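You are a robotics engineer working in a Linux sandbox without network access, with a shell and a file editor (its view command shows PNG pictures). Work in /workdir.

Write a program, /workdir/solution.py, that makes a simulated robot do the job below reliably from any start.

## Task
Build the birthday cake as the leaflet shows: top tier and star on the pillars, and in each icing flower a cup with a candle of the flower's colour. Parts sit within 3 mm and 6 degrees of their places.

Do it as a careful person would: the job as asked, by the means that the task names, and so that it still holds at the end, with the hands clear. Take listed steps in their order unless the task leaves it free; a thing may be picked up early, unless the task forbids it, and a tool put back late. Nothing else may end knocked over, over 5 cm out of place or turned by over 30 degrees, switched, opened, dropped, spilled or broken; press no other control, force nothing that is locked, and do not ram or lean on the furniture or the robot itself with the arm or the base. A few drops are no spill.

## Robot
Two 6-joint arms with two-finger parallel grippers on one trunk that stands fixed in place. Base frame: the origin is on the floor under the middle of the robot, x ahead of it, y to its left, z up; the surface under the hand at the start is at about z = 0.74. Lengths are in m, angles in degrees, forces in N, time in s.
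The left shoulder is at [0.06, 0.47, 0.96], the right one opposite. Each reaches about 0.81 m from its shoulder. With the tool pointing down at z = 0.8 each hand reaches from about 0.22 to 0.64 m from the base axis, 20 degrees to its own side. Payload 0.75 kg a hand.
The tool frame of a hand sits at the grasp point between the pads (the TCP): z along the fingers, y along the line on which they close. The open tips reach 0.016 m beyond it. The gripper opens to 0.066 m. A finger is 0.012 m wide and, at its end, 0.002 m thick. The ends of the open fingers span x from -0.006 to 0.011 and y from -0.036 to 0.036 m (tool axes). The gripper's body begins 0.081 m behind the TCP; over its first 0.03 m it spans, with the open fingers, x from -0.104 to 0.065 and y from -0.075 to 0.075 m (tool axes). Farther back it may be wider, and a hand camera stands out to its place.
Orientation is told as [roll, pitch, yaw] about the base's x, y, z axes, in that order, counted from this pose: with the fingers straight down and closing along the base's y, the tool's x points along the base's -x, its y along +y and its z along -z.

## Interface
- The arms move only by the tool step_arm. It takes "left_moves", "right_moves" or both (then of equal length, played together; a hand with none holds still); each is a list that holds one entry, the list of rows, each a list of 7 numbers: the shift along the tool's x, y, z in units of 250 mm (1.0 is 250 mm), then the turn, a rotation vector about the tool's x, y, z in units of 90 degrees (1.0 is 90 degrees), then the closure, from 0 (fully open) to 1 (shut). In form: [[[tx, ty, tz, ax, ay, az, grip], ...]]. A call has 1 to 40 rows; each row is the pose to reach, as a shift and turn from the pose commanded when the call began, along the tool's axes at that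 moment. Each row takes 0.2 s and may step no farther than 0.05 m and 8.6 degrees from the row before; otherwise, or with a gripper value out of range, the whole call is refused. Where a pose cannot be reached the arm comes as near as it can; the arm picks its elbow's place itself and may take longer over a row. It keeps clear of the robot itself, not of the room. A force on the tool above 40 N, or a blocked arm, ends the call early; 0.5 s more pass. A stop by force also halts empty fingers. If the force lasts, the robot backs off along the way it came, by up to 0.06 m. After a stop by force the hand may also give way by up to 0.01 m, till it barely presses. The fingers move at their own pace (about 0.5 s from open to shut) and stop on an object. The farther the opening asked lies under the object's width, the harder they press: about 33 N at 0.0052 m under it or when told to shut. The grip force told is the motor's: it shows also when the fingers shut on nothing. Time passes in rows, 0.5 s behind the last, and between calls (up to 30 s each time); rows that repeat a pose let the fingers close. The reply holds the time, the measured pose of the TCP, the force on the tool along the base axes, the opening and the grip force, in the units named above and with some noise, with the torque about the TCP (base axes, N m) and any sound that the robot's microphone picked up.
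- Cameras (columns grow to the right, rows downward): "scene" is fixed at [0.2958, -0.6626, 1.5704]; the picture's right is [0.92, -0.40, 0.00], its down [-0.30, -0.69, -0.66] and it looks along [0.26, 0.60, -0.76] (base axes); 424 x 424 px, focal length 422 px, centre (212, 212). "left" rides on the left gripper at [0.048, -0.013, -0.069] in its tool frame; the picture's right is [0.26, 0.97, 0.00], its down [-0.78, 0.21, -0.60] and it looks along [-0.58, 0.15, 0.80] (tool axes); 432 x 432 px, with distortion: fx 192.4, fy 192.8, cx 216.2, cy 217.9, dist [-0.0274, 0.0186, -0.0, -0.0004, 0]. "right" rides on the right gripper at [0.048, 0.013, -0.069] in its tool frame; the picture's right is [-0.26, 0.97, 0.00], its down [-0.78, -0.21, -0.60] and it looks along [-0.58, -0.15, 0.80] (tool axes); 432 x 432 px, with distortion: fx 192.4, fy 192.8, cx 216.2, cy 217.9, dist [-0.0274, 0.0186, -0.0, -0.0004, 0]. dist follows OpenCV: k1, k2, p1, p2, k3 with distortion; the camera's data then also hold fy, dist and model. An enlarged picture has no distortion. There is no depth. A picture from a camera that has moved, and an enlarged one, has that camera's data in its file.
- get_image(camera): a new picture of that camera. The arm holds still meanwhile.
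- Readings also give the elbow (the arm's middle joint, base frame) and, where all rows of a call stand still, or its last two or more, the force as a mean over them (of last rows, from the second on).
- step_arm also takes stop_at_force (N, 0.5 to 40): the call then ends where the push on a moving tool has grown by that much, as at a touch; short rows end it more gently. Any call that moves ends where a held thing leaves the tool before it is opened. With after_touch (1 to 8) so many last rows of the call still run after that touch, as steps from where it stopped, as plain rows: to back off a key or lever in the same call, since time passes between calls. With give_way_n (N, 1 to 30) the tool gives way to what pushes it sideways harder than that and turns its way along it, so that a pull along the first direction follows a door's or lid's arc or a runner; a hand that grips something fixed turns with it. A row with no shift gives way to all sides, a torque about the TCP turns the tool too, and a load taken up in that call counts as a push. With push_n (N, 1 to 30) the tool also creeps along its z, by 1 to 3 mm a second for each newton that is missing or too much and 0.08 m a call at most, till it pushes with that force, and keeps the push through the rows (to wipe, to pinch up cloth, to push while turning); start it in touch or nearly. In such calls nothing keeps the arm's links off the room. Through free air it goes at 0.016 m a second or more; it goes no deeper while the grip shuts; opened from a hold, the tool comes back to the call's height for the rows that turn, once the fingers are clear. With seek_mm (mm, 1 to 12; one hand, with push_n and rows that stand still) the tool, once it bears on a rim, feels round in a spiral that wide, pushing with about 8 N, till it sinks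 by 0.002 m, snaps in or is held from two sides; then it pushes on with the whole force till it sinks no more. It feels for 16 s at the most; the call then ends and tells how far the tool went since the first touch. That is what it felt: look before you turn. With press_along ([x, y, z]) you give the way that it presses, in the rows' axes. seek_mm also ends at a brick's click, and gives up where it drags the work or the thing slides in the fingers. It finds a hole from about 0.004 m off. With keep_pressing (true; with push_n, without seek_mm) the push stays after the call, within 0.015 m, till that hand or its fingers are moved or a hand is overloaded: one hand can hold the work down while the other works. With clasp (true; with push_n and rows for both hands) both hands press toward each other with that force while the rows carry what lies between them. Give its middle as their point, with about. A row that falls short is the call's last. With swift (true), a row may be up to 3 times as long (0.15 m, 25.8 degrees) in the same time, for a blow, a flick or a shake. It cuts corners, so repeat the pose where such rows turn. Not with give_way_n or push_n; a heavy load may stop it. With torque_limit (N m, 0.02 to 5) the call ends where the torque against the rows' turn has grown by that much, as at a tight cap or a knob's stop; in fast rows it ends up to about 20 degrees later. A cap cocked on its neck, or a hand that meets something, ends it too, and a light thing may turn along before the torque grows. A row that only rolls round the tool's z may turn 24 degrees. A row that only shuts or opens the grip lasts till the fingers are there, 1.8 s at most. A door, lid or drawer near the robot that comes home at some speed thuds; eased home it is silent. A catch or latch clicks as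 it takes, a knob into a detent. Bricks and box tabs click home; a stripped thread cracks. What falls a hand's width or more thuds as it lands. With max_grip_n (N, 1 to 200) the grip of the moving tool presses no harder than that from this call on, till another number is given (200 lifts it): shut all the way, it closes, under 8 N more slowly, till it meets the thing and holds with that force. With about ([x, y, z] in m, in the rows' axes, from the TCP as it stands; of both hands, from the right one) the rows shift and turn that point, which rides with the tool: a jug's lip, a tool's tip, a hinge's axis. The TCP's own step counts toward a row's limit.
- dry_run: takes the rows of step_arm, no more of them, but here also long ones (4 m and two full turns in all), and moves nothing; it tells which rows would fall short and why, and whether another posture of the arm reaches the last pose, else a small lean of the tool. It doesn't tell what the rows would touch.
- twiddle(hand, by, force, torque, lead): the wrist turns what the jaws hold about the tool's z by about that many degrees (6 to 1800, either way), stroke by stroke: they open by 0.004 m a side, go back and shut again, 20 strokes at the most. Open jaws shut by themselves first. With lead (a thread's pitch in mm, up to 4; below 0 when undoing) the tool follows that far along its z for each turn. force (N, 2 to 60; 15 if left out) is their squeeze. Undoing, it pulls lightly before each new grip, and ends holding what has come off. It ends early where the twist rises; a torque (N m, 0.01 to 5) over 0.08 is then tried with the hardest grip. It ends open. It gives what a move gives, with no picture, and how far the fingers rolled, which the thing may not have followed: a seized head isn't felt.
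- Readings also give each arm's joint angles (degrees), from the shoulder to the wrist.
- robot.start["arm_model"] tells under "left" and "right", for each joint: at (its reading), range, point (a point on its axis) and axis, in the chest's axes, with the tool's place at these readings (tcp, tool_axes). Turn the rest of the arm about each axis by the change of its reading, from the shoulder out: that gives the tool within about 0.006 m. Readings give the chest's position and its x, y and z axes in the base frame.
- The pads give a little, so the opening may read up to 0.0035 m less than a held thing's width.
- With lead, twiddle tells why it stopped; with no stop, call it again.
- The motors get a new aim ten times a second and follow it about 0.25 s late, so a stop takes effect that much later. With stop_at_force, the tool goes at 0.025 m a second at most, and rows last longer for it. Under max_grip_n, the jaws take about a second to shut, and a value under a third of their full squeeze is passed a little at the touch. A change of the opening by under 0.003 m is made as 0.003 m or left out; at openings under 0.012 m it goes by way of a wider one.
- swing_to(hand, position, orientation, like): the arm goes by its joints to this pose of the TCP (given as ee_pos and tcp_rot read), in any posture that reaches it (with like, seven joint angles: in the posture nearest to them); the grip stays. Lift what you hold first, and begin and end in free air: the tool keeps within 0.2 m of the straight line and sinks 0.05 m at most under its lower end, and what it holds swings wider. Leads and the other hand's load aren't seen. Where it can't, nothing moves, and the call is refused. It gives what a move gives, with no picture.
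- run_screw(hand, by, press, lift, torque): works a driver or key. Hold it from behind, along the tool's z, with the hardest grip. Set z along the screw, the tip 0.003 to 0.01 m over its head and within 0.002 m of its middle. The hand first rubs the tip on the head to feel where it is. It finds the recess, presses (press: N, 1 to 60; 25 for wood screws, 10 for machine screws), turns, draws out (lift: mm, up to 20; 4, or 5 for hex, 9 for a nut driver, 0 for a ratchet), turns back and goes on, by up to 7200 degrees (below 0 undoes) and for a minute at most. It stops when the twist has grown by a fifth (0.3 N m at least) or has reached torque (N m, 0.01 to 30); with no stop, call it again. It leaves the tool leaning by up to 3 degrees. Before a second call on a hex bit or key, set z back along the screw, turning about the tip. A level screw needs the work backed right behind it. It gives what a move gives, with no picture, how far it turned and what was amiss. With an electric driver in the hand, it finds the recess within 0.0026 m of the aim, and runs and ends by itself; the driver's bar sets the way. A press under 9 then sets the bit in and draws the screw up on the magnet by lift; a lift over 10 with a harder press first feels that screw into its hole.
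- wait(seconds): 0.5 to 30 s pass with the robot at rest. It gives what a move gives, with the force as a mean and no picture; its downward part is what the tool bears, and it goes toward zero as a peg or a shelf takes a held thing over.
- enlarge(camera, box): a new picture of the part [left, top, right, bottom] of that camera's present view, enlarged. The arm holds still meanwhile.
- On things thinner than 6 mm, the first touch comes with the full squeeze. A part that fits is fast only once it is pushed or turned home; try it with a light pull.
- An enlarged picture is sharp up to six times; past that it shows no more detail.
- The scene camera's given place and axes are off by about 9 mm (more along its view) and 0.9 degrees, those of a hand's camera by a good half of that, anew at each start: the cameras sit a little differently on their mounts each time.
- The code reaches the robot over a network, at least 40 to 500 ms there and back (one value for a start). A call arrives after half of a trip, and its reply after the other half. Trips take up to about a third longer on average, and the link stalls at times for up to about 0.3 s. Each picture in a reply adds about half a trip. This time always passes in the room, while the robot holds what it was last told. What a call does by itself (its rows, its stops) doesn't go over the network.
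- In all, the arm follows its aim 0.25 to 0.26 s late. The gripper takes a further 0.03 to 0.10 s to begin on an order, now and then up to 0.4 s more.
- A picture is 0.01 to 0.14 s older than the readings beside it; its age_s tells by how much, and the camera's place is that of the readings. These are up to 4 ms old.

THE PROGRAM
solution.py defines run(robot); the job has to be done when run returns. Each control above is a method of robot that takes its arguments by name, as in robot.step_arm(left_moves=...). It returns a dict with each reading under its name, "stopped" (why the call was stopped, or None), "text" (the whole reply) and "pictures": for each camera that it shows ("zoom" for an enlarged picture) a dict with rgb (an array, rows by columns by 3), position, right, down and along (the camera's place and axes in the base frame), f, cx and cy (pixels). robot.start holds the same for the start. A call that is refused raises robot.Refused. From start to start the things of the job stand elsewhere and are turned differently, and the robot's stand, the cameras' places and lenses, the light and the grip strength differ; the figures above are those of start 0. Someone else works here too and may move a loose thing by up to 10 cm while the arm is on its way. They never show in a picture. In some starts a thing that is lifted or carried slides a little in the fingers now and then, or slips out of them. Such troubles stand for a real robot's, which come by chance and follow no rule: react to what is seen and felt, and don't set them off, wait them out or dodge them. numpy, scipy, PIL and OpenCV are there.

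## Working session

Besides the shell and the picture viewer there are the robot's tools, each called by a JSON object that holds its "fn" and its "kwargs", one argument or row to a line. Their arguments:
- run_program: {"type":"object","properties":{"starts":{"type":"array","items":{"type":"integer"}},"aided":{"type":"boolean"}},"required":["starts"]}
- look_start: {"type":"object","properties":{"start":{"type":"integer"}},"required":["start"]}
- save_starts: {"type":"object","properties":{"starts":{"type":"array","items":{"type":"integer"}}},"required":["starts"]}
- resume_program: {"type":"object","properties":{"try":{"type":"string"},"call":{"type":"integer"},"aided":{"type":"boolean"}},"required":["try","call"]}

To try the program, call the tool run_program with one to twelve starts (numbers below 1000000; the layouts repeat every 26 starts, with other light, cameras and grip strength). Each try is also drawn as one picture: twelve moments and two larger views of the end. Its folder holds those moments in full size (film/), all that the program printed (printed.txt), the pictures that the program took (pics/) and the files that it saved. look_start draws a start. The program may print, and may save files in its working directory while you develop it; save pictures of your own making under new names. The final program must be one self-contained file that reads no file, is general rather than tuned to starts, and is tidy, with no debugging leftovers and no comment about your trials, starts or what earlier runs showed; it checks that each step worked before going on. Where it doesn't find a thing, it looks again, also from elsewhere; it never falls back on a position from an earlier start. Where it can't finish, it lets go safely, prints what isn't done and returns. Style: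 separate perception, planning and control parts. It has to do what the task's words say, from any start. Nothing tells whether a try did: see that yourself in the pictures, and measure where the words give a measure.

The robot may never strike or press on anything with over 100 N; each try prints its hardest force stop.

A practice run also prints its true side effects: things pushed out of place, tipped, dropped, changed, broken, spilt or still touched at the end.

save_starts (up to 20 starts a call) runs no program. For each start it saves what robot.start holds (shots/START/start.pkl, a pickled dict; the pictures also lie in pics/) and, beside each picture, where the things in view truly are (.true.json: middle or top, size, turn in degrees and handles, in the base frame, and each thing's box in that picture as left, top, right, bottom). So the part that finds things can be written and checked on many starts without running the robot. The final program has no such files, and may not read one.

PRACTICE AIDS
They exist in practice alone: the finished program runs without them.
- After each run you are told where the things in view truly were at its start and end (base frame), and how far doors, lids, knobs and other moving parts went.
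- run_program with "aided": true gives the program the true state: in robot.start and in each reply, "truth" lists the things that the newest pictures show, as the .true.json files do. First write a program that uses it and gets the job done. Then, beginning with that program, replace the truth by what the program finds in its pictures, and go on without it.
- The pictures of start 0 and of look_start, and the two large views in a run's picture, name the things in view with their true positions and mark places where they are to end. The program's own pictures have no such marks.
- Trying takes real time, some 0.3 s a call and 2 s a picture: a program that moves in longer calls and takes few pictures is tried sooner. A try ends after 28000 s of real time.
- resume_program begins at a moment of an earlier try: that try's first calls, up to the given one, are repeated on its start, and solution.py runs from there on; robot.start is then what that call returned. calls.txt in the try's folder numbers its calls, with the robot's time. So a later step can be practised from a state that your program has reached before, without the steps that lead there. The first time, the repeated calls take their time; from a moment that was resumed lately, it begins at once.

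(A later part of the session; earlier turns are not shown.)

```bash
cd /workdir; cat src/g_moves.py
```

```text
# ======================================================================================
# Planning: how a part is taken and put, and how the cake is brought within reach
# ======================================================================================

def awkwardness(q):
    """A cost for postures in which the arm is hard to control."""
    return (np.maximum(0, 50 - q[..., 2] / DEG) ** 2 / 400 + np.maximum(0, 35 - q[..., 4] / DEG) ** 2 / 300
            + np.maximum(0, np.abs(q[..., 3]) / DEG - 80) / 60
            + np.maximum(0, np.abs(q[..., 5]) / DEG - 155) / 20)


class Stations:
    """Short paths of tool poses along which an arm might work, with their costs.

    Each pose of a path has its own obstacles. A cost is a lower bound until the room along
    its path is checked; slack is taken off the safety margins.
    """

    def __init__(self, arm, paths, scenes, opening, slack=0.0):
        self.arm, self.paths, self.scenes, self.opening, self.slack = arm, paths, scenes, opening, slack
        self.q = np.full(paths.shape[:-2] + (6,), np.nan)
        downward = paths[..., 0, 2, 2] < 0.1
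        self.q[downward] = arm.kinematics.joints(paths[downward])
        cost = awkwardness(self.q).mean(-1) + length(np.diff(self.q, axis=-2)).sum(-1)
        self.cost, self.checked = np.where(np.isnan(cost), np.inf, cost), np.zeros(cost.shape, bool)

    @classmethod
    def from_above(cls, arm, tools, obstacles, opening, rise, slack=0.0):
        paths = shift(np.outer([0, rise / 2, rise], Z)) @ tools[..., None, :, :]
        return cls(arm, paths, [obstacles] * 3, opening, slack)

    @classmethod
    def from_behind(cls, arm, tools, obstacles, opening, slack=0.0):
        return cls(arm, tools[..., None, :, :] @ np.array([np.eye(4), STAND_OFF]), [obstacles] * 2, opening, slack)

    def check(self, merit, count=40):
        """Checks the room at the unchecked stations of least finite merit."""
        merit = np.where(self.checked, np.inf, merit).ravel()
        which = np.argsort(merit)[:min(count, np.isfinite(merit).sum())]
        self.checked.flat[which] = True
        q, least = self.q.reshape(self.cost.size, -1, 6)[which], np.full(len(which), 5 * MM)
        for level, stride in [(0, 11), (0, 1)] + [(level, 3) for level in range(1, q.shape[1])]:
            left = least >= -self.slack
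            if left.any():
                spare = room(self.arm, q[left, level], self.scenes[level], self.opening, 5 * MM, stride)
                least[left] = np.minimum(least[left], spare)
        self.cost.flat[which] += np.where(least < -self.slack, np.inf, (1 - least / (5 * MM)) ** 2)

    def best(self, limit=np.inf, extra=0.0):
        """Index of the cheapest station with room, or None if it costs more than a limit."""
        while (merit := self.cost + extra).min() < limit:
            index = np.unravel_index(merit.argmin(), merit.shape)
            if self.checked[index]:
                return index
            self.check(np.where(merit < limit, merit, np.inf))
        return None

    def assortment(self, limit):
        """The indices of the cheapest station with room in every third row, as far as it is under a limit."""
        rows = np.arange(0, len(self.cost), 3)
        wanted = np.isin(np.arange(len(self.cost)), rows)[:, None] & (self.cost < limit)
        self.check(np.where(wanted, self.cost, np.inf), wanted.sum())
        return [(row, self.cost[row].argmin()) for row in rows if self.cost[row].min() < limit]


def cheapest(first, second, limit, symmetry=0):
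    """The pair of stations in one row that costs least, under a limit: its cost and indices, or None.

    With a symmetry, only columns that lie an equal part of a whole turn apart go together.
    """
    def mates(costs):
        if not symmetry:
            return costs.min(1, keepdims=True)
        return np.tile(costs.reshape(len(costs), symmetry, -1).min(1), symmetry)

    while (total := first.cost + mates(second.cost)).min() < limit:
        one = np.unravel_index(total.argmin(), total.shape)
        alone = np.full(total.shape, np.inf)
        alone[one] = 0
        other = np.unravel_index((second.cost + mates(alone)).argmin(), second.cost.shape)
        if first.checked[one] and second.checked[other]:
            return total[one], one, other
        for own, partner in ((first, second), (second, first)):
            merit = own.cost + mates(partner.cost)
            if not own.checked.flat[merit.argmin()]:
                own.check(np.where(merit < limit, merit, np.inf))
    return None


class Transfer:
    """How an arm takes a part (a grip, and the tool in the part's frame) and where it goes.

    It goes to a place on the cake, or is passed on at the goal by a sequel of the other arm,
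    which may have places to put it in. With neither, it is laid at the goal to be taken anew.
    """

    def __init__(self, arm, part, grip, grasp, goal=None, place=None, cost=0.0):
        self.arm, self.part, self.grip, self.grasp = arm, part, grip, grasp
        self.goal, self.place, self.cost = goal, place, cost
        self.sequel, self.places_ahead = None, []


class Push:
    """One straight push on the cake's foil with shut fingers: the tool at the touch, and the way."""

    def __init__(self, arm, tool, way):
        self.arm, self.tool, self.way = arm, tool, way


def steepest(poses, grasps):
    """For each row of grasps and each pose of a part, the tool pose that is most upright."""
    columns = np.einsum("pi,rsi->rps", poses[:, 2, :3], grasps[..., :3, 2]).argmin(-1)
    return poses @ np.take_along_axis(grasps, columns[..., None, None], 1)


def on_its_rest(part):
    """A part's pose, lifted onto the surface under it where it was measured a little too low."""
    sunk = np.array([TABLE_Z, BOARD_TOP, CAKE_TOP]) - apply(part.pose, part.shape.corners)[:, 2].min()
    return shift(Z * sunk[sunk < 3 * MM].max(initial=0.0)) @ part.pose


def laying_poses(world, part):
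    """Poses in which a part may be laid on a free spot of a board, or of the table between the arms."""
    kind = part.kind
    x, y = combinations([-0.05, 0.0, 0.05], [-0.09, -0.045, 0.0, 0.045, 0.09])
    spots = [apply(board.pose, np.c_[x, y, 0 * x]) for board in world.named("board")]
    x, y = combinations(np.arange(0.26, 0.43, 0.04), np.arange(-0.12, 0.13, 0.04))
    on_table = np.c_[x, y, 0 * x + TABLE_Z]
    spots.append(on_table[clearance(world.named("board", "cake", "leaflet"), on_table, 0.1) > kind.shape.radius + 0.015])
    spots, others = np.vstack(spots), [thing for thing in world.loose if thing is not part]
    spots = spots[clearance(others, spots + 0.01 * Z, 0.1) > kind.shape.radius + 0.015]
    lying = shift(-apply(kind.stances[0], kind.shape.centre) * [1, 1, 0]) @ kind.stances[0]
    yaws = [-15, 0, 15, 165, 180, 195] if kind.rolls else range(0, 360, 20)    # not towards the table's edge
    return (shift(spots)[:, None] @ turn(Z, np.radians(yaws)) @ lying).reshape(-1, 4, 4)


GRAZE = shift(2 * MM * Z)                 # the fingertips may graze the surface that a part rests on
STAND_OFF = shift(-0.035 * Z)             # in a hand-over, a hand comes and goes along its fingers
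FINGERTIP = np.array([PAD_X, 0, 16 * MM])
PUSH_GAP, PUSH_RISE = 0.01, 0.03          # the fingers come down and go up this far from the foil
WITHIN_REACH = np.array([0.41, -0.02])    # where the cake's flowers are easiest for the two arms


class Planner:
    """Chooses the next move for the world as it stands, under a limit of cost.

    Slack is taken off the safety margins; to reach a cornered part, a leeway is too.
    """

    def __init__(self, arms, world, limit, slack=0.0, leeway=0.0):
        self.arms, self.world, self.limit, self.slack, self.leeway = arms, world, limit, slack, leeway
        self.taking, self.putting = functools.cache(self.taking), functools.cache(self.putting)

    def next_move(self, places):
        """A transfer or a push that helps to fill one of the places, or None."""
        parts = sorted(self.world.parts_for(places[0]), key=lambda part: -self.nearness(part))
        return (self.direct(places, parts) or first_answer(self.handover(places, part) for part in parts)
                or self.roundabout(places, parts) or self.push(WITHIN_REACH, 0.06) or self.clear_cake())

    def wary(self, stations):
        """The stations, made dearer where they are like poses at which something has failed."""
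        for failed in self.world.failures:
            near = length(stations.paths[..., :3, 3] - failed[:3, 3]) < 12 * MM
            near[near] = (stations.paths[near][:, :3, :3] * failed[:3, :3]).sum((1, 2)) > 1 + 2 * np.cos(20 * DEG)
            stations.cost += 0.6 * near.any(-1)
        return stations

    # ---- Transfers

    def taking(self, arm, part, grip):
        stations = Stations.from_above(arm, GRAZE @ on_its_rest(part) @ grip.grasps, self.world.around([part]),
                                       grip.opening, part.kind.rise, self.slack + self.leeway)
        stations.cost += grip.cost
        return self.wary(stations)

    def putting(self, arm, place, grip):
        return Stations.from_above(arm, self.world.cake.pose @ place.local @ grip.grasps, self.world.around(),
                                   grip.opening, place.kind.rise, self.slack - 1.5 * MM)

    def nearness(self, part):
        """A bonus for a part that lies in the way of the cake."""
        here = self.world.cake.pose[:2, 3]
        return 0.8 * (length(part.centre[:2] - np.linspace(here, WITHIN_REACH, 5)).min() < FOIL_RADIUS + 0.06)

    @staticmethod
    def remoteness(arm, goal, place):
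        """A bonus for the far pillars, to which the near ones would bar the way."""
        return 25 * (place.name == "pillar") * length(goal[:3, 3] - arm.kinematics.shoulder)

    def direct(self, places, parts):
        """The best transfer of one of the parts to one of the places, or None."""
        best, bound = None, np.inf
        for arm, part, place in itertools.product(self.arms, parts, places):
            goal = self.world.cake.pose @ place.local
            bias = -self.nearness(part) - self.remoteness(arm, goal, place)
            for grip in part.kind.grips:
                taking = self.taking(arm, part, grip)
                limit = min(self.limit, bound - bias)
                found = taking.cost.min() < limit and cheapest(
                    taking, self.putting(arm, place, grip), limit, part.kind.symmetry)
                if found:
                    cost, one, other = found
                    turned = goal @ turn(Z, grip.sides[other[1]] - grip.sides[one[1]])
                    best, bound = Transfer(arm, part, grip, grip.grasps[one], turned, place, cost), cost + bias
        return best

    def holds(self, arm, part):
        """The ways in which an arm holds a part, or can take it just to pass it on."""
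        if arm.load is part:
            yield Transfer(arm, part, arm.grip, inverse(arm.hold))
        for grip in part.kind.other_grips if part in self.world.loose else ():
            taking = self.taking(arm, part, grip)
            for index in taking.assortment(self.limit):
                yield Transfer(arm, part, grip, grip.grasps[index], cost=taking.cost[index])

    def receptions(self, arm, kind, places):
        """For each grip, rows of its grasps by which an arm could put a part in, if any, and their costs."""
        for grip in kind.grips:
            costs = np.where(np.arange(len(grip.grasps)) % 3 | len(places), np.inf, grip.cost)
            for putting in (self.putting(arm, place, grip) for place in places):
                for index in putting.assortment(self.limit):
                    costs[index[0]] = min(costs[index[0]], putting.cost[index] + grip.cost)
            if np.isfinite(costs).any():
                yield grip, grip.grasps[np.isfinite(costs)], costs[np.isfinite(costs), None]

    def handover(self, places, part):
        """A good way to pass a part through the air to an arm that can put it in one of the places, or None.

        Without places, any grasp of the other arm will do.
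        """
        offers = []
        for giver, taker in itertools.permutations(self.arms):
            for grip, grasps, costs in self.receptions(taker, part.kind, places):
                for offer in self.holds(giver, part):
                    fingers = hand_things(offer.grasp, offer.grip.opening)
                    spare = hand_room(grasps[:, ::3], fingers, grip.opening, 6 * MM, 3)
                    total = costs + np.where(spare > 2 * MM, (1 - spare / (6 * MM)) ** 2, np.inf)
                    best = np.unravel_index(total.argmin(), total.shape)
                    offer.cost += total[best]
                    offer.sequel, offer.places_ahead = Transfer(taker, part, grip, grasps[:, ::3][best]), places
                    offers.append(offer)
        offers = sorted((offer for offer in offers if offer.cost < self.limit), key=lambda offer: offer.cost)
        return first_answer(self.meeting(offer) for offer in offers[:12])

    def meeting(self, giving):
        """The transfer with a goal in the air at which both arms are at ease and have room, or None."""
        taking, obstacles = giving.sequel, self.world.around([giving.part])
        x, y, z, heading, tilt, spin = combinations(
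            (0.34, 0.42, 0.5), (-0.06, 0.0, 0.06), (0.96, 1.03), np.arange(-150, 151, 25) * DEG,
            np.arange(25, 86, 15) * DEG, np.arange(0, 360, 20) * DEG)
        poses = shift(np.c_[x, y, z]) @ tool_attitude(heading, tilt, spin) @ inverse(giving.grasp)
        poses = poses[clearance(obstacles, np.c_[x, y, z], 0.08) > 0.07]
        give, take = (Stations.from_behind(own.arm, poses[:, None] @ own.grasp, obstacles, own.grip.opening, -4 * MM)
                      for own in (giving, taking))
        for stations in (give, take):
            self.wary(stations).cost += (1 + stations.paths[..., 0, 2, 2]) ** 2 / 2
        for _ in range(8):
            if not (found := cheapest(give, take, self.limit)):
                return None
            index = found[1]
            giver = arm_things(giving.arm, give.q[index][0], giving.grip.width)
            if room(taking.arm, take.q[index], giver, taking.grip.opening).min() > 1.5 * MM:
                giving.goal = poses[index[0]]
                return giving
            give.cost[index] = np.inf
        return None

    def receiving(self, giving):
        """The best way for an arm to take a part from the other hand, with little turning, or None."""
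        giver, taker, part, offers = giving.arm, giving.sequel.arm, giving.part, []
        obstacles = (self.world.around() + arm_things(giver, giver.q, giver.opening)
                     + hand_things(giver.tool, giver.grip.opening))
        for grip, grasps, costs in self.receptions(taker, part.kind, giving.places_ahead):
            stations = Stations.from_behind(taker, part.pose @ grasps, obstacles, grip.opening, self.slack)
            stations.cost += costs + 5 * np.nan_to_num(travel_time(stations.q[..., -1, :], taker.q))
            if index := stations.best(self.limit + 1):
                offers.append(Transfer(taker, part, grip, grasps[index], cost=stations.cost[index]))
        return min(offers, key=lambda offer: offer.cost, default=None)

    def roundabout(self, places, parts):
        """A way to lay one of the parts where an arm can take it and put it in, or None."""
        arms = sorted(self.arms, key=lambda arm: length(arm.kinematics.shoulder - parts[0].centre))
        return first_answer(self.relay(part, arm, grip, row) for arm in arms if not parts[0].kind.rolls
                            for grip, row in self.wishes(arm, places) for part in parts)

    def wishes(self, arm, places):
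        """Grips, each with a row of its grasps, by which an arm could put in a part that it finds laid down."""
        kind = places[0].kind
        for place, grip in itertools.product(places, kind.grips[::-1]):
            lean = lean_of(TOOL_DOWN @ steepest(kind.stances[0][None], grip.grasps))
            extra = np.where(lean < 47 * DEG, 0.5 * lean, np.inf)
            if index := self.putting(arm, place, grip).best(self.limit / 2, extra):
                yield grip, index[0]

    def relay(self, part, taker=None, wanted=None, row=None):
        """The best way to lay a part elsewhere: for an arm to take it by a wanted grip, if one is given."""
        kind, obstacles, best, limit = part.kind, self.world.around([part]), None, self.limit + 1.5
        grips = [(arm, grip) for arm in self.arms for grip in kind.grips + kind.other_grips
                 if self.taking(arm, part, grip).best(self.limit)]
        if not grips:
            return None
        poses = laying_poses(self.world, part)
        if taker:
            tools = steepest(poses, wanted.grasps[[row]])[0]
            afterwards = Stations.from_above(taker, GRAZE @ tools, obstacles, wanted.opening, kind.rise, self.slack)
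            givers = np.min([length(poses[:, :3, 3] - arm.kinematics.shoulder) for arm, _ in grips], axis=0)
            afterwards.check(afterwards.cost + np.maximum(0, givers - 0.6) * 10, 200)
            costs = np.where(afterwards.checked, afterwards.cost, np.inf)
        else:
            costs = np.where(poses[:, 2, 3] > BOARD_TOP - 2 * MM, 0.0, np.inf)
        poses, costs = poses[costs < self.limit / 2], costs[costs < self.limit / 2]
        for arm, grip in grips if len(poses) else ():
            tools = steepest(poses, grip.grasps)
            laying = Stations.from_above(arm, GRAZE @ GRAZE @ tools, obstacles, grip.opening, kind.rise)
            laying.cost += costs
            if found := cheapest(self.taking(arm, part, grip), laying, limit):
                limit, one, other = found
                goal = tools[other] @ inverse(grip.grasps[one])
                best = Transfer(arm, part, grip, grip.grasps[one], goal, None, limit)
        return best

    def onward(self, arm, places, planned=None):
        """The best way on for a held part: to one of the places, with little turning of the hand."""
        part, offers = arm.load, []
        for place in places:
            seat, symmetry = self.world.seat(place), part.kind.symmetry
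            turns = SIDES[::len(SIDES) // symmetry] if symmetry else SIDES
            first = 0 if symmetry else yaw_of(part.pose if planned is None else planned) - yaw_of(seat)
            goals = seat @ turn(Z, first + turns)
            stations = Stations.from_above(arm, goals @ inverse(arm.hold), self.world.around(),
                                           arm.grip.opening, part.kind.rise, self.slack)
            away = np.nan_to_num(travel_time(stations.q[:, -1], arm.q))
            if index := self.wary(stations).best(self.limit, 4 * np.minimum(away, 0.1) + 0.3 * away):
                offers.append(Transfer(arm, part, arm.grip, None, goals[index], place, stations.cost[index]))
        return min(offers, key=lambda offer: offer.cost - self.remoteness(arm, offer.goal, offer.place), default=None)

    def setting_down(self, arm):
        """The best way to lay a held part down anywhere: as it rests, or else with the hand upright."""
        part, poses = arm.load, laying_poses(self.world, arm.load)
        grasps = turn(Z, SIDES[::18] if part.name == "star" else SIDES) @ inverse(arm.hold)
        upright = shift(poses[:, :3, 3]) @ tool_attitude(yaw_of(poses), 0.0)
        fingers = apply(np.array(finger_poses(np.eye(4), arm.grip.opening)), FINGER.corners)
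        carried = np.vstack([apply(arm.hold, part.shape.corners), *fingers])
        surfaces = apply(poses, part.shape.corners)[..., 2].min(1)
        for tools in (steepest(poses, grasps[None])[0], upright):
            tools = shift(np.outer(surfaces - apply(tools, carried)[..., 2].min(1), Z)) @ tools
            stations = Stations.from_above(arm, GRAZE @ tools, self.world.around(),
                                           arm.grip.opening, part.kind.rise, self.slack)
            if index := self.wary(stations).best(self.limit):
                return Transfer(arm, part, arm.grip, None, tools[index] @ arm.hold, None, stations.cost[index])
        return None

    def clear_cake(self):
        """A transfer that takes a part out of the cake's way, or None."""
        return first_answer(self.relay(part) for part in self.world.loose
                     if self.nearness(part) and part.centre[2] < BOARD_TOP and not part.was_laid)

    # ---- Pushes

    def push(self, target, longest):
        """The push that brings the cake nearest to a point, or None."""
        here, others = self.world.cake.pose[:3, 3] * [1, 1, 0], self.world.fixtures + self.world.loose
        distances = np.arange(0, longest + MM, 0.01)
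        ways = apply(turn(Z, np.arange(0, 360, 10) * DEG), np.outer(distances, X))
        rims = (here + ways)[:, :, None] + circle(FOIL_RADIUS, (TABLE_Z + 6 * MM) * Z)
        spare = clearance(others, rims).min(2)
        if not self.slack:    # leave room for the fingers to push it away from a board again
            spare = np.minimum(spare, clearance(self.world.named("board"), rims, 0.06).min(2) - 0.03)
        free = np.minimum.accumulate(spare >= np.minimum(spare[:, :1] - 0.5 * MM, 4 * MM + 0.1 * distances), 1)
        gains = free * (length(target[:2] - here[:2]) - length(target[:2] - (here + ways)[..., :2]))
        for heading in np.argsort(-gains.max(1))[:(gains.max(1) > 4 * MM).sum()]:
            way = ways[heading, gains[heading].argmax()]
            offers = [(stations.cost[index], Push(stations.arm, stations.paths[index][0], way))
                      for stations in (self.pushing(arm, way) for arm in self.arms if not arm.load)
                      if (index := stations.best(self.limit))]
            if offers:
                return min(offers, key=lambda offer: offer[0])[1]
        return None

    def pushing(self, arm, way):
        """Stations at which the shut fingertips push the cake's foil along a way."""
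        cake, ahead = self.world.cake.pose, unit(way)
        veer, tilt, spin = combinations(
            np.arange(-75, 76, 15) * DEG, np.arange(25, 61, 5) * DEG, np.arange(4) * 90 * DEG)
        touch = cake[:3, 3] * [1, 1, 0] - ahead * (FOIL_RADIUS + 2 * MM) + (TABLE_Z + 6 * MM) * Z
        tools = shift(touch) @ tool_attitude(bearing(way) + veer, tilt, spin) @ shift(-FINGERTIP)
        back, up, none = -PUSH_GAP * ahead, PUSH_RISE * Z, np.zeros(3)
        offsets, scenes = [], []
        for moved, aside in ((none, none), (way / 2, none), (way, none), (none, back), (none, back + up), (way, back + up)):
            offsets.append(moved + aside)
            scenes.append([Thing("icing", ICING, thing.pose) if thing.name == "cake" and not aside.any() else thing
                           for thing in self.world.around(cake=shift(moved) @ cake)])
        stations = Stations(arm, shift(np.array(offsets)) @ tools[:, None], scenes, 1 * MM)
        stations.cost = np.nan_to_num(awkwardness(stations.q).max(-1), nan=np.inf, posinf=np.inf) + 0.2 * veer ** 2
        return self.wary(stations)


def easiest(arms, world, question):
    """The first answer to a question from planners that put up with more and more."""
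    for patience in ((2.2,), (3.5, 1.5 * MM), (7.0, 3.5 * MM), (11.0, 3.5 * MM, 3 * MM)):
        if answer := question(Planner(arms, world, *patience)):
            return answer
    raise Trouble("no move was found that has room")
```

```bash
cd /workdir; cat src/h_control.py src/j_handling.py
```

```text
# ======================================================================================
# Control: the arms with their soft, sticking joints, and their cameras
# ======================================================================================

GIVE = np.array([2.0, 1.7, 1.2, 3.9, 2.3, 0.0]) * DEG    # of each joint to a push on the cake, per metre of lever


class Lost(Trouble):
    """A part is not where it was, in the fingers or on the table."""

    def __init__(self, part, message):
        super().__init__(f"a {part.name} {message}")
        self.part = part


class Arm:
    """What is known of one arm: its readings, what it was last told, and what it holds."""

    def __init__(self, hand, readings):
        self.hand, self.kinematics = hand, Kinematics(hand)
        self.home = np.array([-10 if hand == "left" else 10, -15, 92, 0, 88, 0]) * DEG
        self.q, self.closure, self.squeeze = None, 0.0, 200
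        self.load, self.hold = None, None    # a held part, and its pose in the tool frame
        self.grip = None                     # how it is held
        self.camera_offsets = []             # of the camera's told place from the readings
        self.lens = readings["pictures"][hand]
        self.update(readings)
        self.guess_command()

    def update(self, readings):
        told = Rotation.from_euler("xyz", readings[f"{self.hand}_tcp_rot"], degrees=True).as_matrix()
        tool = make_pose(told, readings[f"{self.hand}_ee_pos"]) @ TOOL_DOWN
        self.q = self.kinematics.read(readings[f"{self.hand}_joint angles"], tool)
        self.opening = readings[f"{self.hand}_opening"]

    def guess_command(self):
        """After a stop the command is not known exactly; the next journey sets it anew."""
        self.command = self.kinematics.nominal(self.q - self.kinematics.friction(self.q).mean(0))
        self.sure, self.band_errors = False, np.zeros((2, 6))

    @property
    def tool(self):
        return self.kinematics.tool(self.q)

    @property
    def eye(self):
        return apply(self.tool, self.kinematics.eye()[:3, 3])

    @property
    def aim(self):
        return self.kinematics.nominal_joints(self.command)

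    @property
    def held_down(self):
        """How far the tool is below where friction alone could keep it."""
        free = self.aim + np.clip(self.q - self.aim, *self.kinematics.friction(self.q))
        return (self.kinematics.tool(free) - self.tool)[2, 3]

    def levers(self, point):
        """How a point of the tool moves with each joint (rows)."""
        places = apply(self.kinematics.tool(self.q + np.vstack([np.zeros(6), np.eye(6) * 1e-4])), point)
        return (places[1:] - places[0]) / 1e-4

    def postures(self, tools):
        """Joint readings for tool poses, even a little outside the working ranges."""
        q = self.kinematics.nominal_joints(inverse(self.kinematics.base()) @ np.array(tools))
        if np.isnan(q).any():
            raise Trouble(f"the {self.hand} arm cannot reach so far")
        return q - self.kinematics.errors[:6]

    def band(self, q):
        return [edge + error for edge, error in zip(self.kinematics.friction(q), self.band_errors)]

    def learn_band(self, moved):
        """A joint that has just moved rests at the trailing edge of its friction band."""
        off, (low, high) = self.q - self.aim, self.band(self.q)
        trailing = [(moved > 0.08 * DEG) & (2 * off < low + high), (moved < -0.08 * DEG) & (2 * off > low + high)]
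        trust = np.where([off < low, off > high], 0.8, 0.4 * np.array(trailing))
        self.band_errors = np.clip(self.band_errors + trust * (off - [low, high]), -1.5 * DEG, 1.5 * DEG)
        if np.abs(moved).max() > 8 * DEG:
            self.band_errors *= 0.3

    def aims_for(self, postures):
        """Aims that draw the joints through the postures in spite of weight and friction."""
        postures = np.vstack([self.q, postures])
        low, high = self.band(postures)
        shares = [np.clip((self.q - self.aim - low[0]) / (high[0] - low[0]), 0, 1)]
        for step in np.diff(postures, axis=0):
            shares.append(np.clip(shares[-1] - step / (0.1 * DEG), 0, 1))
        return (postures - low - np.array(shares) * (high - low))[1:]

    def command_for(self, point, goal):
        """The command, shifted but not turned, that brings a point of the tool towards a goal."""
        probes = np.vstack([np.zeros(3), np.eye(3) * MM])
        aims = self.kinematics.nominal_joints(shift(probes) @ self.command)
        by_shift, by_joint, way = (aims[1:] - aims[0]).T / MM, self.levers(point).T, goal - apply(self.tool, point)
        off, (low, high), step = self.q - aims[0], self.band(self.q), np.zeros(3)
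        for _ in range(30):
            pulled = off - by_shift @ step
            moved = np.clip(pulled, np.minimum(low, off), np.maximum(high, off)) - pulled
            step += 0.6 * (way - by_joint @ moved)
        if not np.isfinite(step).all():
            raise Trouble(f"the {self.hand} arm is at the end of its reach")
        return shift(step) @ self.command

    def true_camera(self, told):
        """The true pose of the camera for the pose that a picture is told with."""
        return self.kinematics.tool(self.joints_at(told)) @ self.kinematics.eye()

    def joints_at(self, told):
        offset = np.median(self.camera_offsets, axis=0)
        return self.kinematics.nominal_joints(shift(-offset) @ told @ inverse(self.kinematics.mount))


def told_pose(picture):
    axes = np.array([picture["right"], picture["down"], picture["along"]]).T
    return make_pose(Rotation.from_matrix(axes).as_matrix(), picture["position"])


class Rig:
    """Moves the arms and takes their pictures."""

    def __init__(self, robot):
        self.robot = robot
        self.arms = [Arm(hand, robot.start) for hand in HANDS]
        self.moves = 0

    def other(self, arm):
        return self.arms[arm is self.arms[0]]

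    def call(self, name, **arguments):
        try:
            reply = getattr(self.robot, name)(**arguments)
        except self.robot.Refused as refusal:
            raise Trouble(f"{name} was refused: {refusal}") from None
        if "left_ee_pos" in reply:
            self.moves += 1
            for arm in self.arms:
                arm.update(reply)
                if arm.load:
                    arm.load.pose = arm.tool @ arm.hold
        return reply

    def play(self, commands, **options):
        """Sends rows of commanded poses, given for one arm or, equally many, for both."""
        for first in range(0, len(next(iter(commands.values()))), 40):
            moves, before = {}, {arm: arm.q for arm in commands}
            for arm, poses in commands.items():
                poses = np.array(poses[first:first + 40])
                steps = difference(inverse(arm.command) @ poses, np.eye(4)) / np.repeat([0.25, np.pi / 2], 3)
                moves[f"{arm.hand}_moves"] = [np.c_[steps, [arm.closure] * len(steps)].tolist()]
            reply = self.call("step_arm", **moves, **options)
            for arm, poses in commands.items():
                arm.command = poses[first:first + 40][-1]
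                arm.learn_band(arm.q - before[arm])
                if reply["stopped"]:
                    arm.guess_command()
            for arm in self.arms:
                if arm.load and not arm.grip.is_met_at(arm.opening, 0.3):
                    part, arm.load = arm.load, None
                    raise Lost(part, "slipped out of the fingers")
            if reply["stopped"]:
                raise Trouble(f"the arm was stopped: {reply['stopped']}")

    def rows(self, arm, postures, pace):
        """Commanded poses that lead through the postures at a pace (metres a row)."""
        aims = np.vstack([arm.aim, arm.aims_for(postures)])
        aims = np.vstack([np.linspace(a, b, 4, endpoint=False) for a, b in zip(aims, aims[1:])] + [aims[-1]])
        poses = arm.kinematics.nominal(aims)
        steps = difference(poses[1:], poses[:-1])
        effort = np.max([length(steps[:, :3]) / pace, length(steps[:, 3:]) / (8 * DEG),
                         np.abs(np.diff(aims, axis=0)).max(1) / (12 * DEG)], axis=0)
        effort = np.r_[0, np.cumsum(effort + 1e-9)]
        at = np.linspace(0, effort[-1], int(effort[-1]) + 2)[1:]
        return list(arm.kinematics.nominal(np.stack([np.interp(at, effort, a) for a in aims.T], -1)))

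    def travel(self, arm, waypoints):
        """Goes through free air, evenly by the joints from each posture to the next."""
        self.resume(arm)
        for goal in waypoints:
            self.play({arm: self.rows(arm, np.linspace(arm.q, goal, 12)[1:], 0.045)})

    def resume(self, arm):
        """Makes the command known again by naming a pose where the arm stands."""
        if not arm.sure:
            aim = arm.q - arm.kinematics.friction(arm.q).mean(0)
            pose = arm.kinematics.nominal(aim)
            angles = Rotation.from_matrix((pose @ TOOL_DOWN)[:3, :3]).as_euler("xyz", degrees=True)
            self.call("swing_to", hand=arm.hand, position=pose[:3, 3].tolist(), orientation=angles.tolist(),
                      like=np.insert(np.degrees(aim * arm.kinematics.signs), 2, 0).tolist())
            arm.command, arm.sure = pose, True

    def line(self, arm, goal, pace=0.012):
        """Moves the tool straight to a pose."""
        start = arm.tool
        way = difference(goal, start)
        shares = np.linspace(0, 1, int(length(way[:3]) / 0.004) + 3)[1:]
        self.play({arm: self.rows(arm, arm.postures([nudged(start, way * s) for s in shares]), pace)})

    def lift(self, arm, height, pace=0.012):
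        self.line(arm, shift(height * Z) @ arm.tool, pace)

    def draw_out(self, arm, height):
        """Lifts a held part, at first by short steps; returns False, with the part set back, if it sticks."""
        start = arm.tool
        for step in np.array([2, 3, 4, 4, 4]) * MM:
            self.line(arm, shift(((arm.tool - start)[2, 3] + step) * Z) @ start, 0.008)
            LOG('   up', difference(arm.tool, start)[:3] / MM, float(arm.held_down / MM))
            if arm.held_down > 8 * MM:
                self.ease(arm, start)
                return False
        self.line(arm, shift(height * Z) @ start, 0.008)
        return True

    def ease(self, arm, goal):
        """Moves the tool to a pose nearby, and no longer presses or pulls."""
        arm.band_errors = np.zeros((2, 6))
        self.line(arm, goal)

    def shove(self, arm, point, touch, way):
        """Pushes the cake along a level way from the tool pose of the touch; returns how far it went.

        The joints are braced for the push. It ends early where the point of the tool rises or is held up.
        """
        ahead, gone, lag = unit(way), 0.0, 0.0
        self.line(arm, touch)
        for count in range(40):
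            if count < 2:
                arm.band_errors -= GIVE / 2 * (arm.levers(point) @ ahead)
            step, before = min(6 * MM, length(way) - gone), gone
            self.line(arm, shift((gone + step) * ahead) @ touch)
            off = apply(arm.tool, point) - apply(touch, point)
            gone = off @ ahead
            lag = max(0.0, lag + step - 1.3 * (gone - before))
            LOG('   shove', (off - gone * ahead) / MM, float(gone / MM), float(lag / MM))
            if gone > length(way) - 2 * MM or off[2] > 4 * MM or lag > 0.02:
                break
        return gone

    def creep(self, arm, point, goal, step):
        """One fine step of a point of the tool, steering sideways for a goal; returns where it is then."""
        here = apply(arm.tool, point)
        aside = goal - here - (goal - here) @ unit(step) * unit(step)
        way = arm.command_for(point, here + step + 0.6 * aside)[:3, 3] - arm.command[:3, 3]
        count = int(length(way) / 0.006) + 1
        self.play({arm: [shift(way * (n + 1) / count) @ arm.command for n in range(count)]})
        return apply(arm.tool, point)

    def feed(self, arm, point, goal, stride, ahead=-Z):
        """Feeds a point of the tool ahead to a goal, steering sideways; returns the way that is left.

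        The joints never turn back. A tool that falls behind is bearing on something, and ends it.
        """
        left, lag = (goal - apply(arm.tool, point)) @ ahead, 0.0
        for _ in range(40):
            if left < 0.6 * MM or lag > 4 * MM:
                break
            step, before = min(left, np.clip(left / 2, 2 * MM, stride)), left
            here = self.creep(arm, point, goal, step * ahead)
            left = (goal - here) @ ahead
            lag = max(0.0, lag + step - 1.3 * (before - left))
            LOG('   down', (here - goal) / MM, lag / MM)
        return left

    def approach(self, arm, point, goal, ahead=-Z):
        """Comes up to a tool pose along a direction; returns the way that is left."""
        way = (goal - arm.tool)[:3, 3] @ ahead
        for gone in (0.007, 0.014):
            self.line(arm, shift((gone - way) * ahead) @ goal)
        return self.feed(arm, point, apply(goal, point), 0.01, ahead)

    def aim_at(self, arm, point, mouth):
        """Steers a point of the tool down to just over the mouth of a hole; returns whether it got there."""
        start = shift(mouth + 9 * MM * Z - apply(arm.tool, point)) @ arm.tool
        for _ in range(40):
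            off, turned = apply(arm.tool, point) - mouth, length(difference(arm.tool, start)[3:]) > 3 * DEG
            LOG('   centre', off / MM, *['T'] * int(turned))
            if off[2] < 3.2 * MM and length(off[:2]) < 0.8 * MM and not turned:
                return True
            if off[2] < 1.5 * MM or turned:
                self.line(arm, start)
            else:
                self.creep(arm, point, mouth, -Z * np.clip(0.4 * (off[2] - 2 * MM), 0.5 * MM, 2 * MM))
        return False

    def open(self, arm, opening):
        arm.load, arm.closure = None, float(np.clip(1 - opening / FULL_OPENING, 0, 1))
        self.play({arm: [arm.command] * 2})

    def shut(self, arm, squeeze=200):
        options = {"max_grip_n": squeeze} if squeeze != arm.squeeze else {}
        arm.closure, arm.squeeze = 1.0, squeeze
        self.play({arm: [arm.command] * 2}, **options)

    def picture(self, arm, target=None, radius=0.0):
        """A view from an arm's camera: the whole of it, or enlarged round a ball."""
        if target is None:
            picture = self.call("get_image", camera=arm.hand)["pictures"][arm.hand]
        else:
            whole = View(arm.lens, arm.tool @ arm.kinematics.eye())
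            pixels = whole.project(target + radius * np.vstack([whole.pose[:3, :2].T, -whole.pose[:3, :2].T]))
            half = np.clip(np.ptp(pixels, axis=0).max() / 2, 36, whole.size.min() / 2)
            middle = np.clip(pixels.mean(0), half, whole.size - half)
            box = np.rint(np.r_[middle - half, middle + half]).astype(int).tolist()
            picture = self.call("enlarge", camera=arm.hand, box=box)["pictures"]["zoom"]
        told = told_pose(picture)
        arm.camera_offsets.append(told[:3, 3] - (arm.kinematics.nominal(arm.q) @ arm.kinematics.mount)[:3, 3])
        hands = [thing for a in self.arms for thing in arm_things(a, a.q, a.opening)]
        view = View(picture, arm.true_camera(told), (arm.hand, self.moves), hands)
        view.told = told
        return view


# ======================================================================================
# The job: handling the parts and the cake
# ======================================================================================

class Handler:
    """Takes the parts, puts them in or lays them down, and pushes the cake."""

    def __init__(self, scout):
        self.scout, self.pilot, self.rig, self.world = scout, scout.pilot, scout.rig, scout.world

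    def take(self, transfer):
        """Takes a loose part, and lifts it."""
        rig, arm, part, grip = self.rig, transfer.arm, transfer.part, transfer.grip
        self.pilot.make_way(arm, part.centre)
        self.pilot.open(arm, grip.opening)
        self.pilot.hover(arm, on_its_rest(part) @ transfer.grasp, part.kind.rise)
        self.scout.confirm(arm, part)
        if not self.seize(transfer, part.pose, -Z, 7 * MM):
            self.let_go(arm, grip.opening, part.kind.rise)
            raise Lost(part, "could not be taken")
        self.world.loose.remove(part)
        if not rig.draw_out(arm, part.kind.rise):
            part.snags += 1
            self.world.loose.append(part)
            self.let_go(arm, grip.opening, part.kind.rise)
            raise Trouble(f"a {part.name} sticks in its hole")

    def seize(self, transfer, pose, ahead, leeway):
        """Brings the open fingers round a part at a pose and shuts them; returns whether they hold it.

        They may be held up short of it by a leeway.
        """
        arm, part, goal = transfer.arm, transfer.part, pose @ transfer.grasp
        left = self.rig.approach(arm, PADS, goal, ahead)
        if left > leeway:
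            LOG('blocked', part.name, difference(arm.tool, goal))
            return False
        if left > 2 * MM:
            LOG('eased', float(left / MM))
            self.rig.ease(arm, shift(-(left + 0.5 * MM) * ahead) @ goal)
        self.rig.shut(arm, part.kind.squeeze)
        LOG('gripped', part.name, difference(arm.tool, goal), arm.opening)
        if transfer.grip.is_met_at(arm.opening):
            within_pads = difference(inverse(arm.tool) @ goal, np.eye(4)) * [1, 0, 1, 0, 1, 0]
            arm.load, arm.grip, arm.hold = part, transfer.grip, twist(within_pads) @ inverse(transfer.grasp)
        return arm.load is part

    def hand_over(self, giving):
        """Passes the held part to the other hand, in the air."""
        rig, giver, part = self.rig, giving.arm, giving.part
        taking, pose = self.meet(giving)
        taker = taking.arm
        rig.open(taker, taking.grip.opening)
        taken = self.seize(taking, pose, (pose @ taking.grasp)[:3, 2], 4 * MM)
        leaving = giver if taken else taker
        rig.open(leaving, (giving if taken else taking).grip.opening)
        rig.line(leaving, leaving.tool @ STAND_OFF)
        self.pilot.go_home(leaving)
        if not taken:
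            raise Trouble(f"the {part.name} could not be handed over")

    def meet(self, giving):
        """Brings the empty hand before the part in the other one; returns how and where it is to take it."""
        giver, part, taking, taker = giving.arm, giving.part, giving.sequel, giving.sequel.arm
        self.pilot.go_home(taker)
        self.rig.open(taker, taking.grip.opening)
        self.pilot.hover(giver, giving.goal @ inverse(giver.hold), 0.0)
        for _ in range(3):
            self.pilot.hover(taker, part.pose @ taking.grasp @ STAND_OFF, 0.0)
            mismatch = self.scout.measure_offered(giver, taker)
            taking = easiest(self.rig.arms, self.world, lambda planner: planner.receiving(giving))
            change = difference(part.pose @ taking.grasp @ STAND_OFF, taker.tool)
            LOG('meet', change, float(taking.cost))
            if length(change[:3]) < 12 * MM and length(change[3:]) < 12 * DEG:
                return taking, shift(mismatch) @ part.pose
        raise Trouble(f"the hands could not be brought together at the {part.name}")

    def let_go(self, arm, opening, rise):
        self.rig.open(arm, opening)
        self.rig.lift(arm, rise)

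    def lay(self, transfer):
        """Lays the held part down, and sees where it has come to rest."""
        arm, part = transfer.arm, transfer.part
        tool = shift(1 * MM * Z) @ transfer.goal @ inverse(arm.hold)
        self.pilot.make_way(arm, tool[:3, 3])
        self.pilot.hover(arm, tool, part.kind.rise)
        self.rig.approach(arm, PADS, tool)
        LOG('laid', difference(arm.tool, tool))
        part.pose = shift((transfer.goal - part.pose)[2, 3] * Z) @ part.pose
        part.was_laid, arm.load = True, None
        self.world.loose.append(part)
        self.let_go(arm, arm.grip.opening, part.kind.rise)
        self.scout.confirm(arm, part)

    def put(self, transfer):
        """Puts the held part in its place, and sees that it sits."""
        arm, part, place = transfer.arm, transfer.part, transfer.place
        turned = self.align(transfer)
        if not self.insert(arm, place, turned):
            self.rig.line(arm, shift(part.kind.rise * Z) @ self.world.seat(place) @ turned @ inverse(arm.hold))
            raise Trouble(f"the {place} did not go in")
        part.pose, place.part = self.world.seat(place) @ turned, part
        self.let_go(arm, arm.grip.opening, part.kind.rise)
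        self.scout.check_seat(place)

    def align(self, transfer):
        """Brings the held part over its place, seen by both cameras; returns its turn in the place."""
        arm, part, place, rise = transfer.arm, transfer.part, transfer.place, transfer.part.kind.rise
        watcher, cake = self.rig.other(arm), self.world.cake
        for _ in range(3):
            turned = turn(Z, yaw_of(transfer.goal) - yaw_of(cake.pose))
            self.pilot.hover(arm, transfer.goal @ inverse(arm.hold), rise)
            self.scout.post_watcher(arm, place)
            self.scout.measure_held(arm, place)
            planned = self.world.seat(place) @ turned
            transfer = easiest(self.rig.arms, self.world, lambda planner: planner.onward(arm, [place], planned))
            change = difference(shift(rise * Z) @ transfer.goal, part.pose)
            clear = room(watcher, watcher.q, letting_go(arm, transfer.goal @ inverse(arm.hold))) > 0
            if clear and length(change[:3]) < 10 * MM and length(change[3:]) < 8 * DEG:
                return turn(Z, yaw_of(transfer.goal) - yaw_of(cake.pose))
        raise Trouble(f"the {part.name} could not be brought over its place")

    def insert(self, arm, place, turned):
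        """Feeds the held part down into its place; returns whether it went in."""
        rig, part, depth = self.rig, arm.load, place.kind.depth

        def over_seat(height):
            return shift(height * Z) @ self.world.seat(place) @ turned

        for gap in (0.013, 0.009):
            rig.line(arm, over_seat(depth + gap) @ inverse(arm.hold))
        self.scout.measure_held(arm, place, thorough=True)
        LOG('aligned', difference(part.pose, over_seat(depth + gap)))
        if lean_of(part.pose) > 4 * DEG:
            return False
        tip, point = part.kind.tip, apply(arm.hold, part.kind.tip)
        if not rig.aim_at(arm, point, apply(over_seat(depth), tip)):
            return False
        left = rig.feed(arm, point, apply(over_seat(-1 * MM), tip), 0.004) - 1 * MM
        LOG('in', left / MM, difference(part.pose, over_seat(0)))
        return left < 0.45 * depth

    def push(self, push):
        """Slides the cake by its foil."""
        rig, arm, ahead, cake = self.rig, push.arm, unit(push.way), self.world.cake
        back, gone = shift(-PUSH_GAP * ahead), 0.0
        self.pilot.go_home(rig.other(arm))
        rig.shut(arm)
        self.pilot.hover(arm, back @ push.tool, PUSH_RISE)
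        if rig.approach(arm, FINGERTIP, back @ push.tool) < 3 * MM:
            gone = rig.shove(arm, FINGERTIP, push.tool, push.way)
            self.world.move_cake(shift(ahead * max(0.0, gone - 2 * MM)) @ cake.pose)
            rig.ease(arm, back @ shift(gone * ahead + 2 * MM * Z) @ push.tool)
        rig.lift(arm, PUSH_RISE)
        if gone < min(0.015, length(push.way) / 2):
            raise Trouble("the cake could not be pushed")
```

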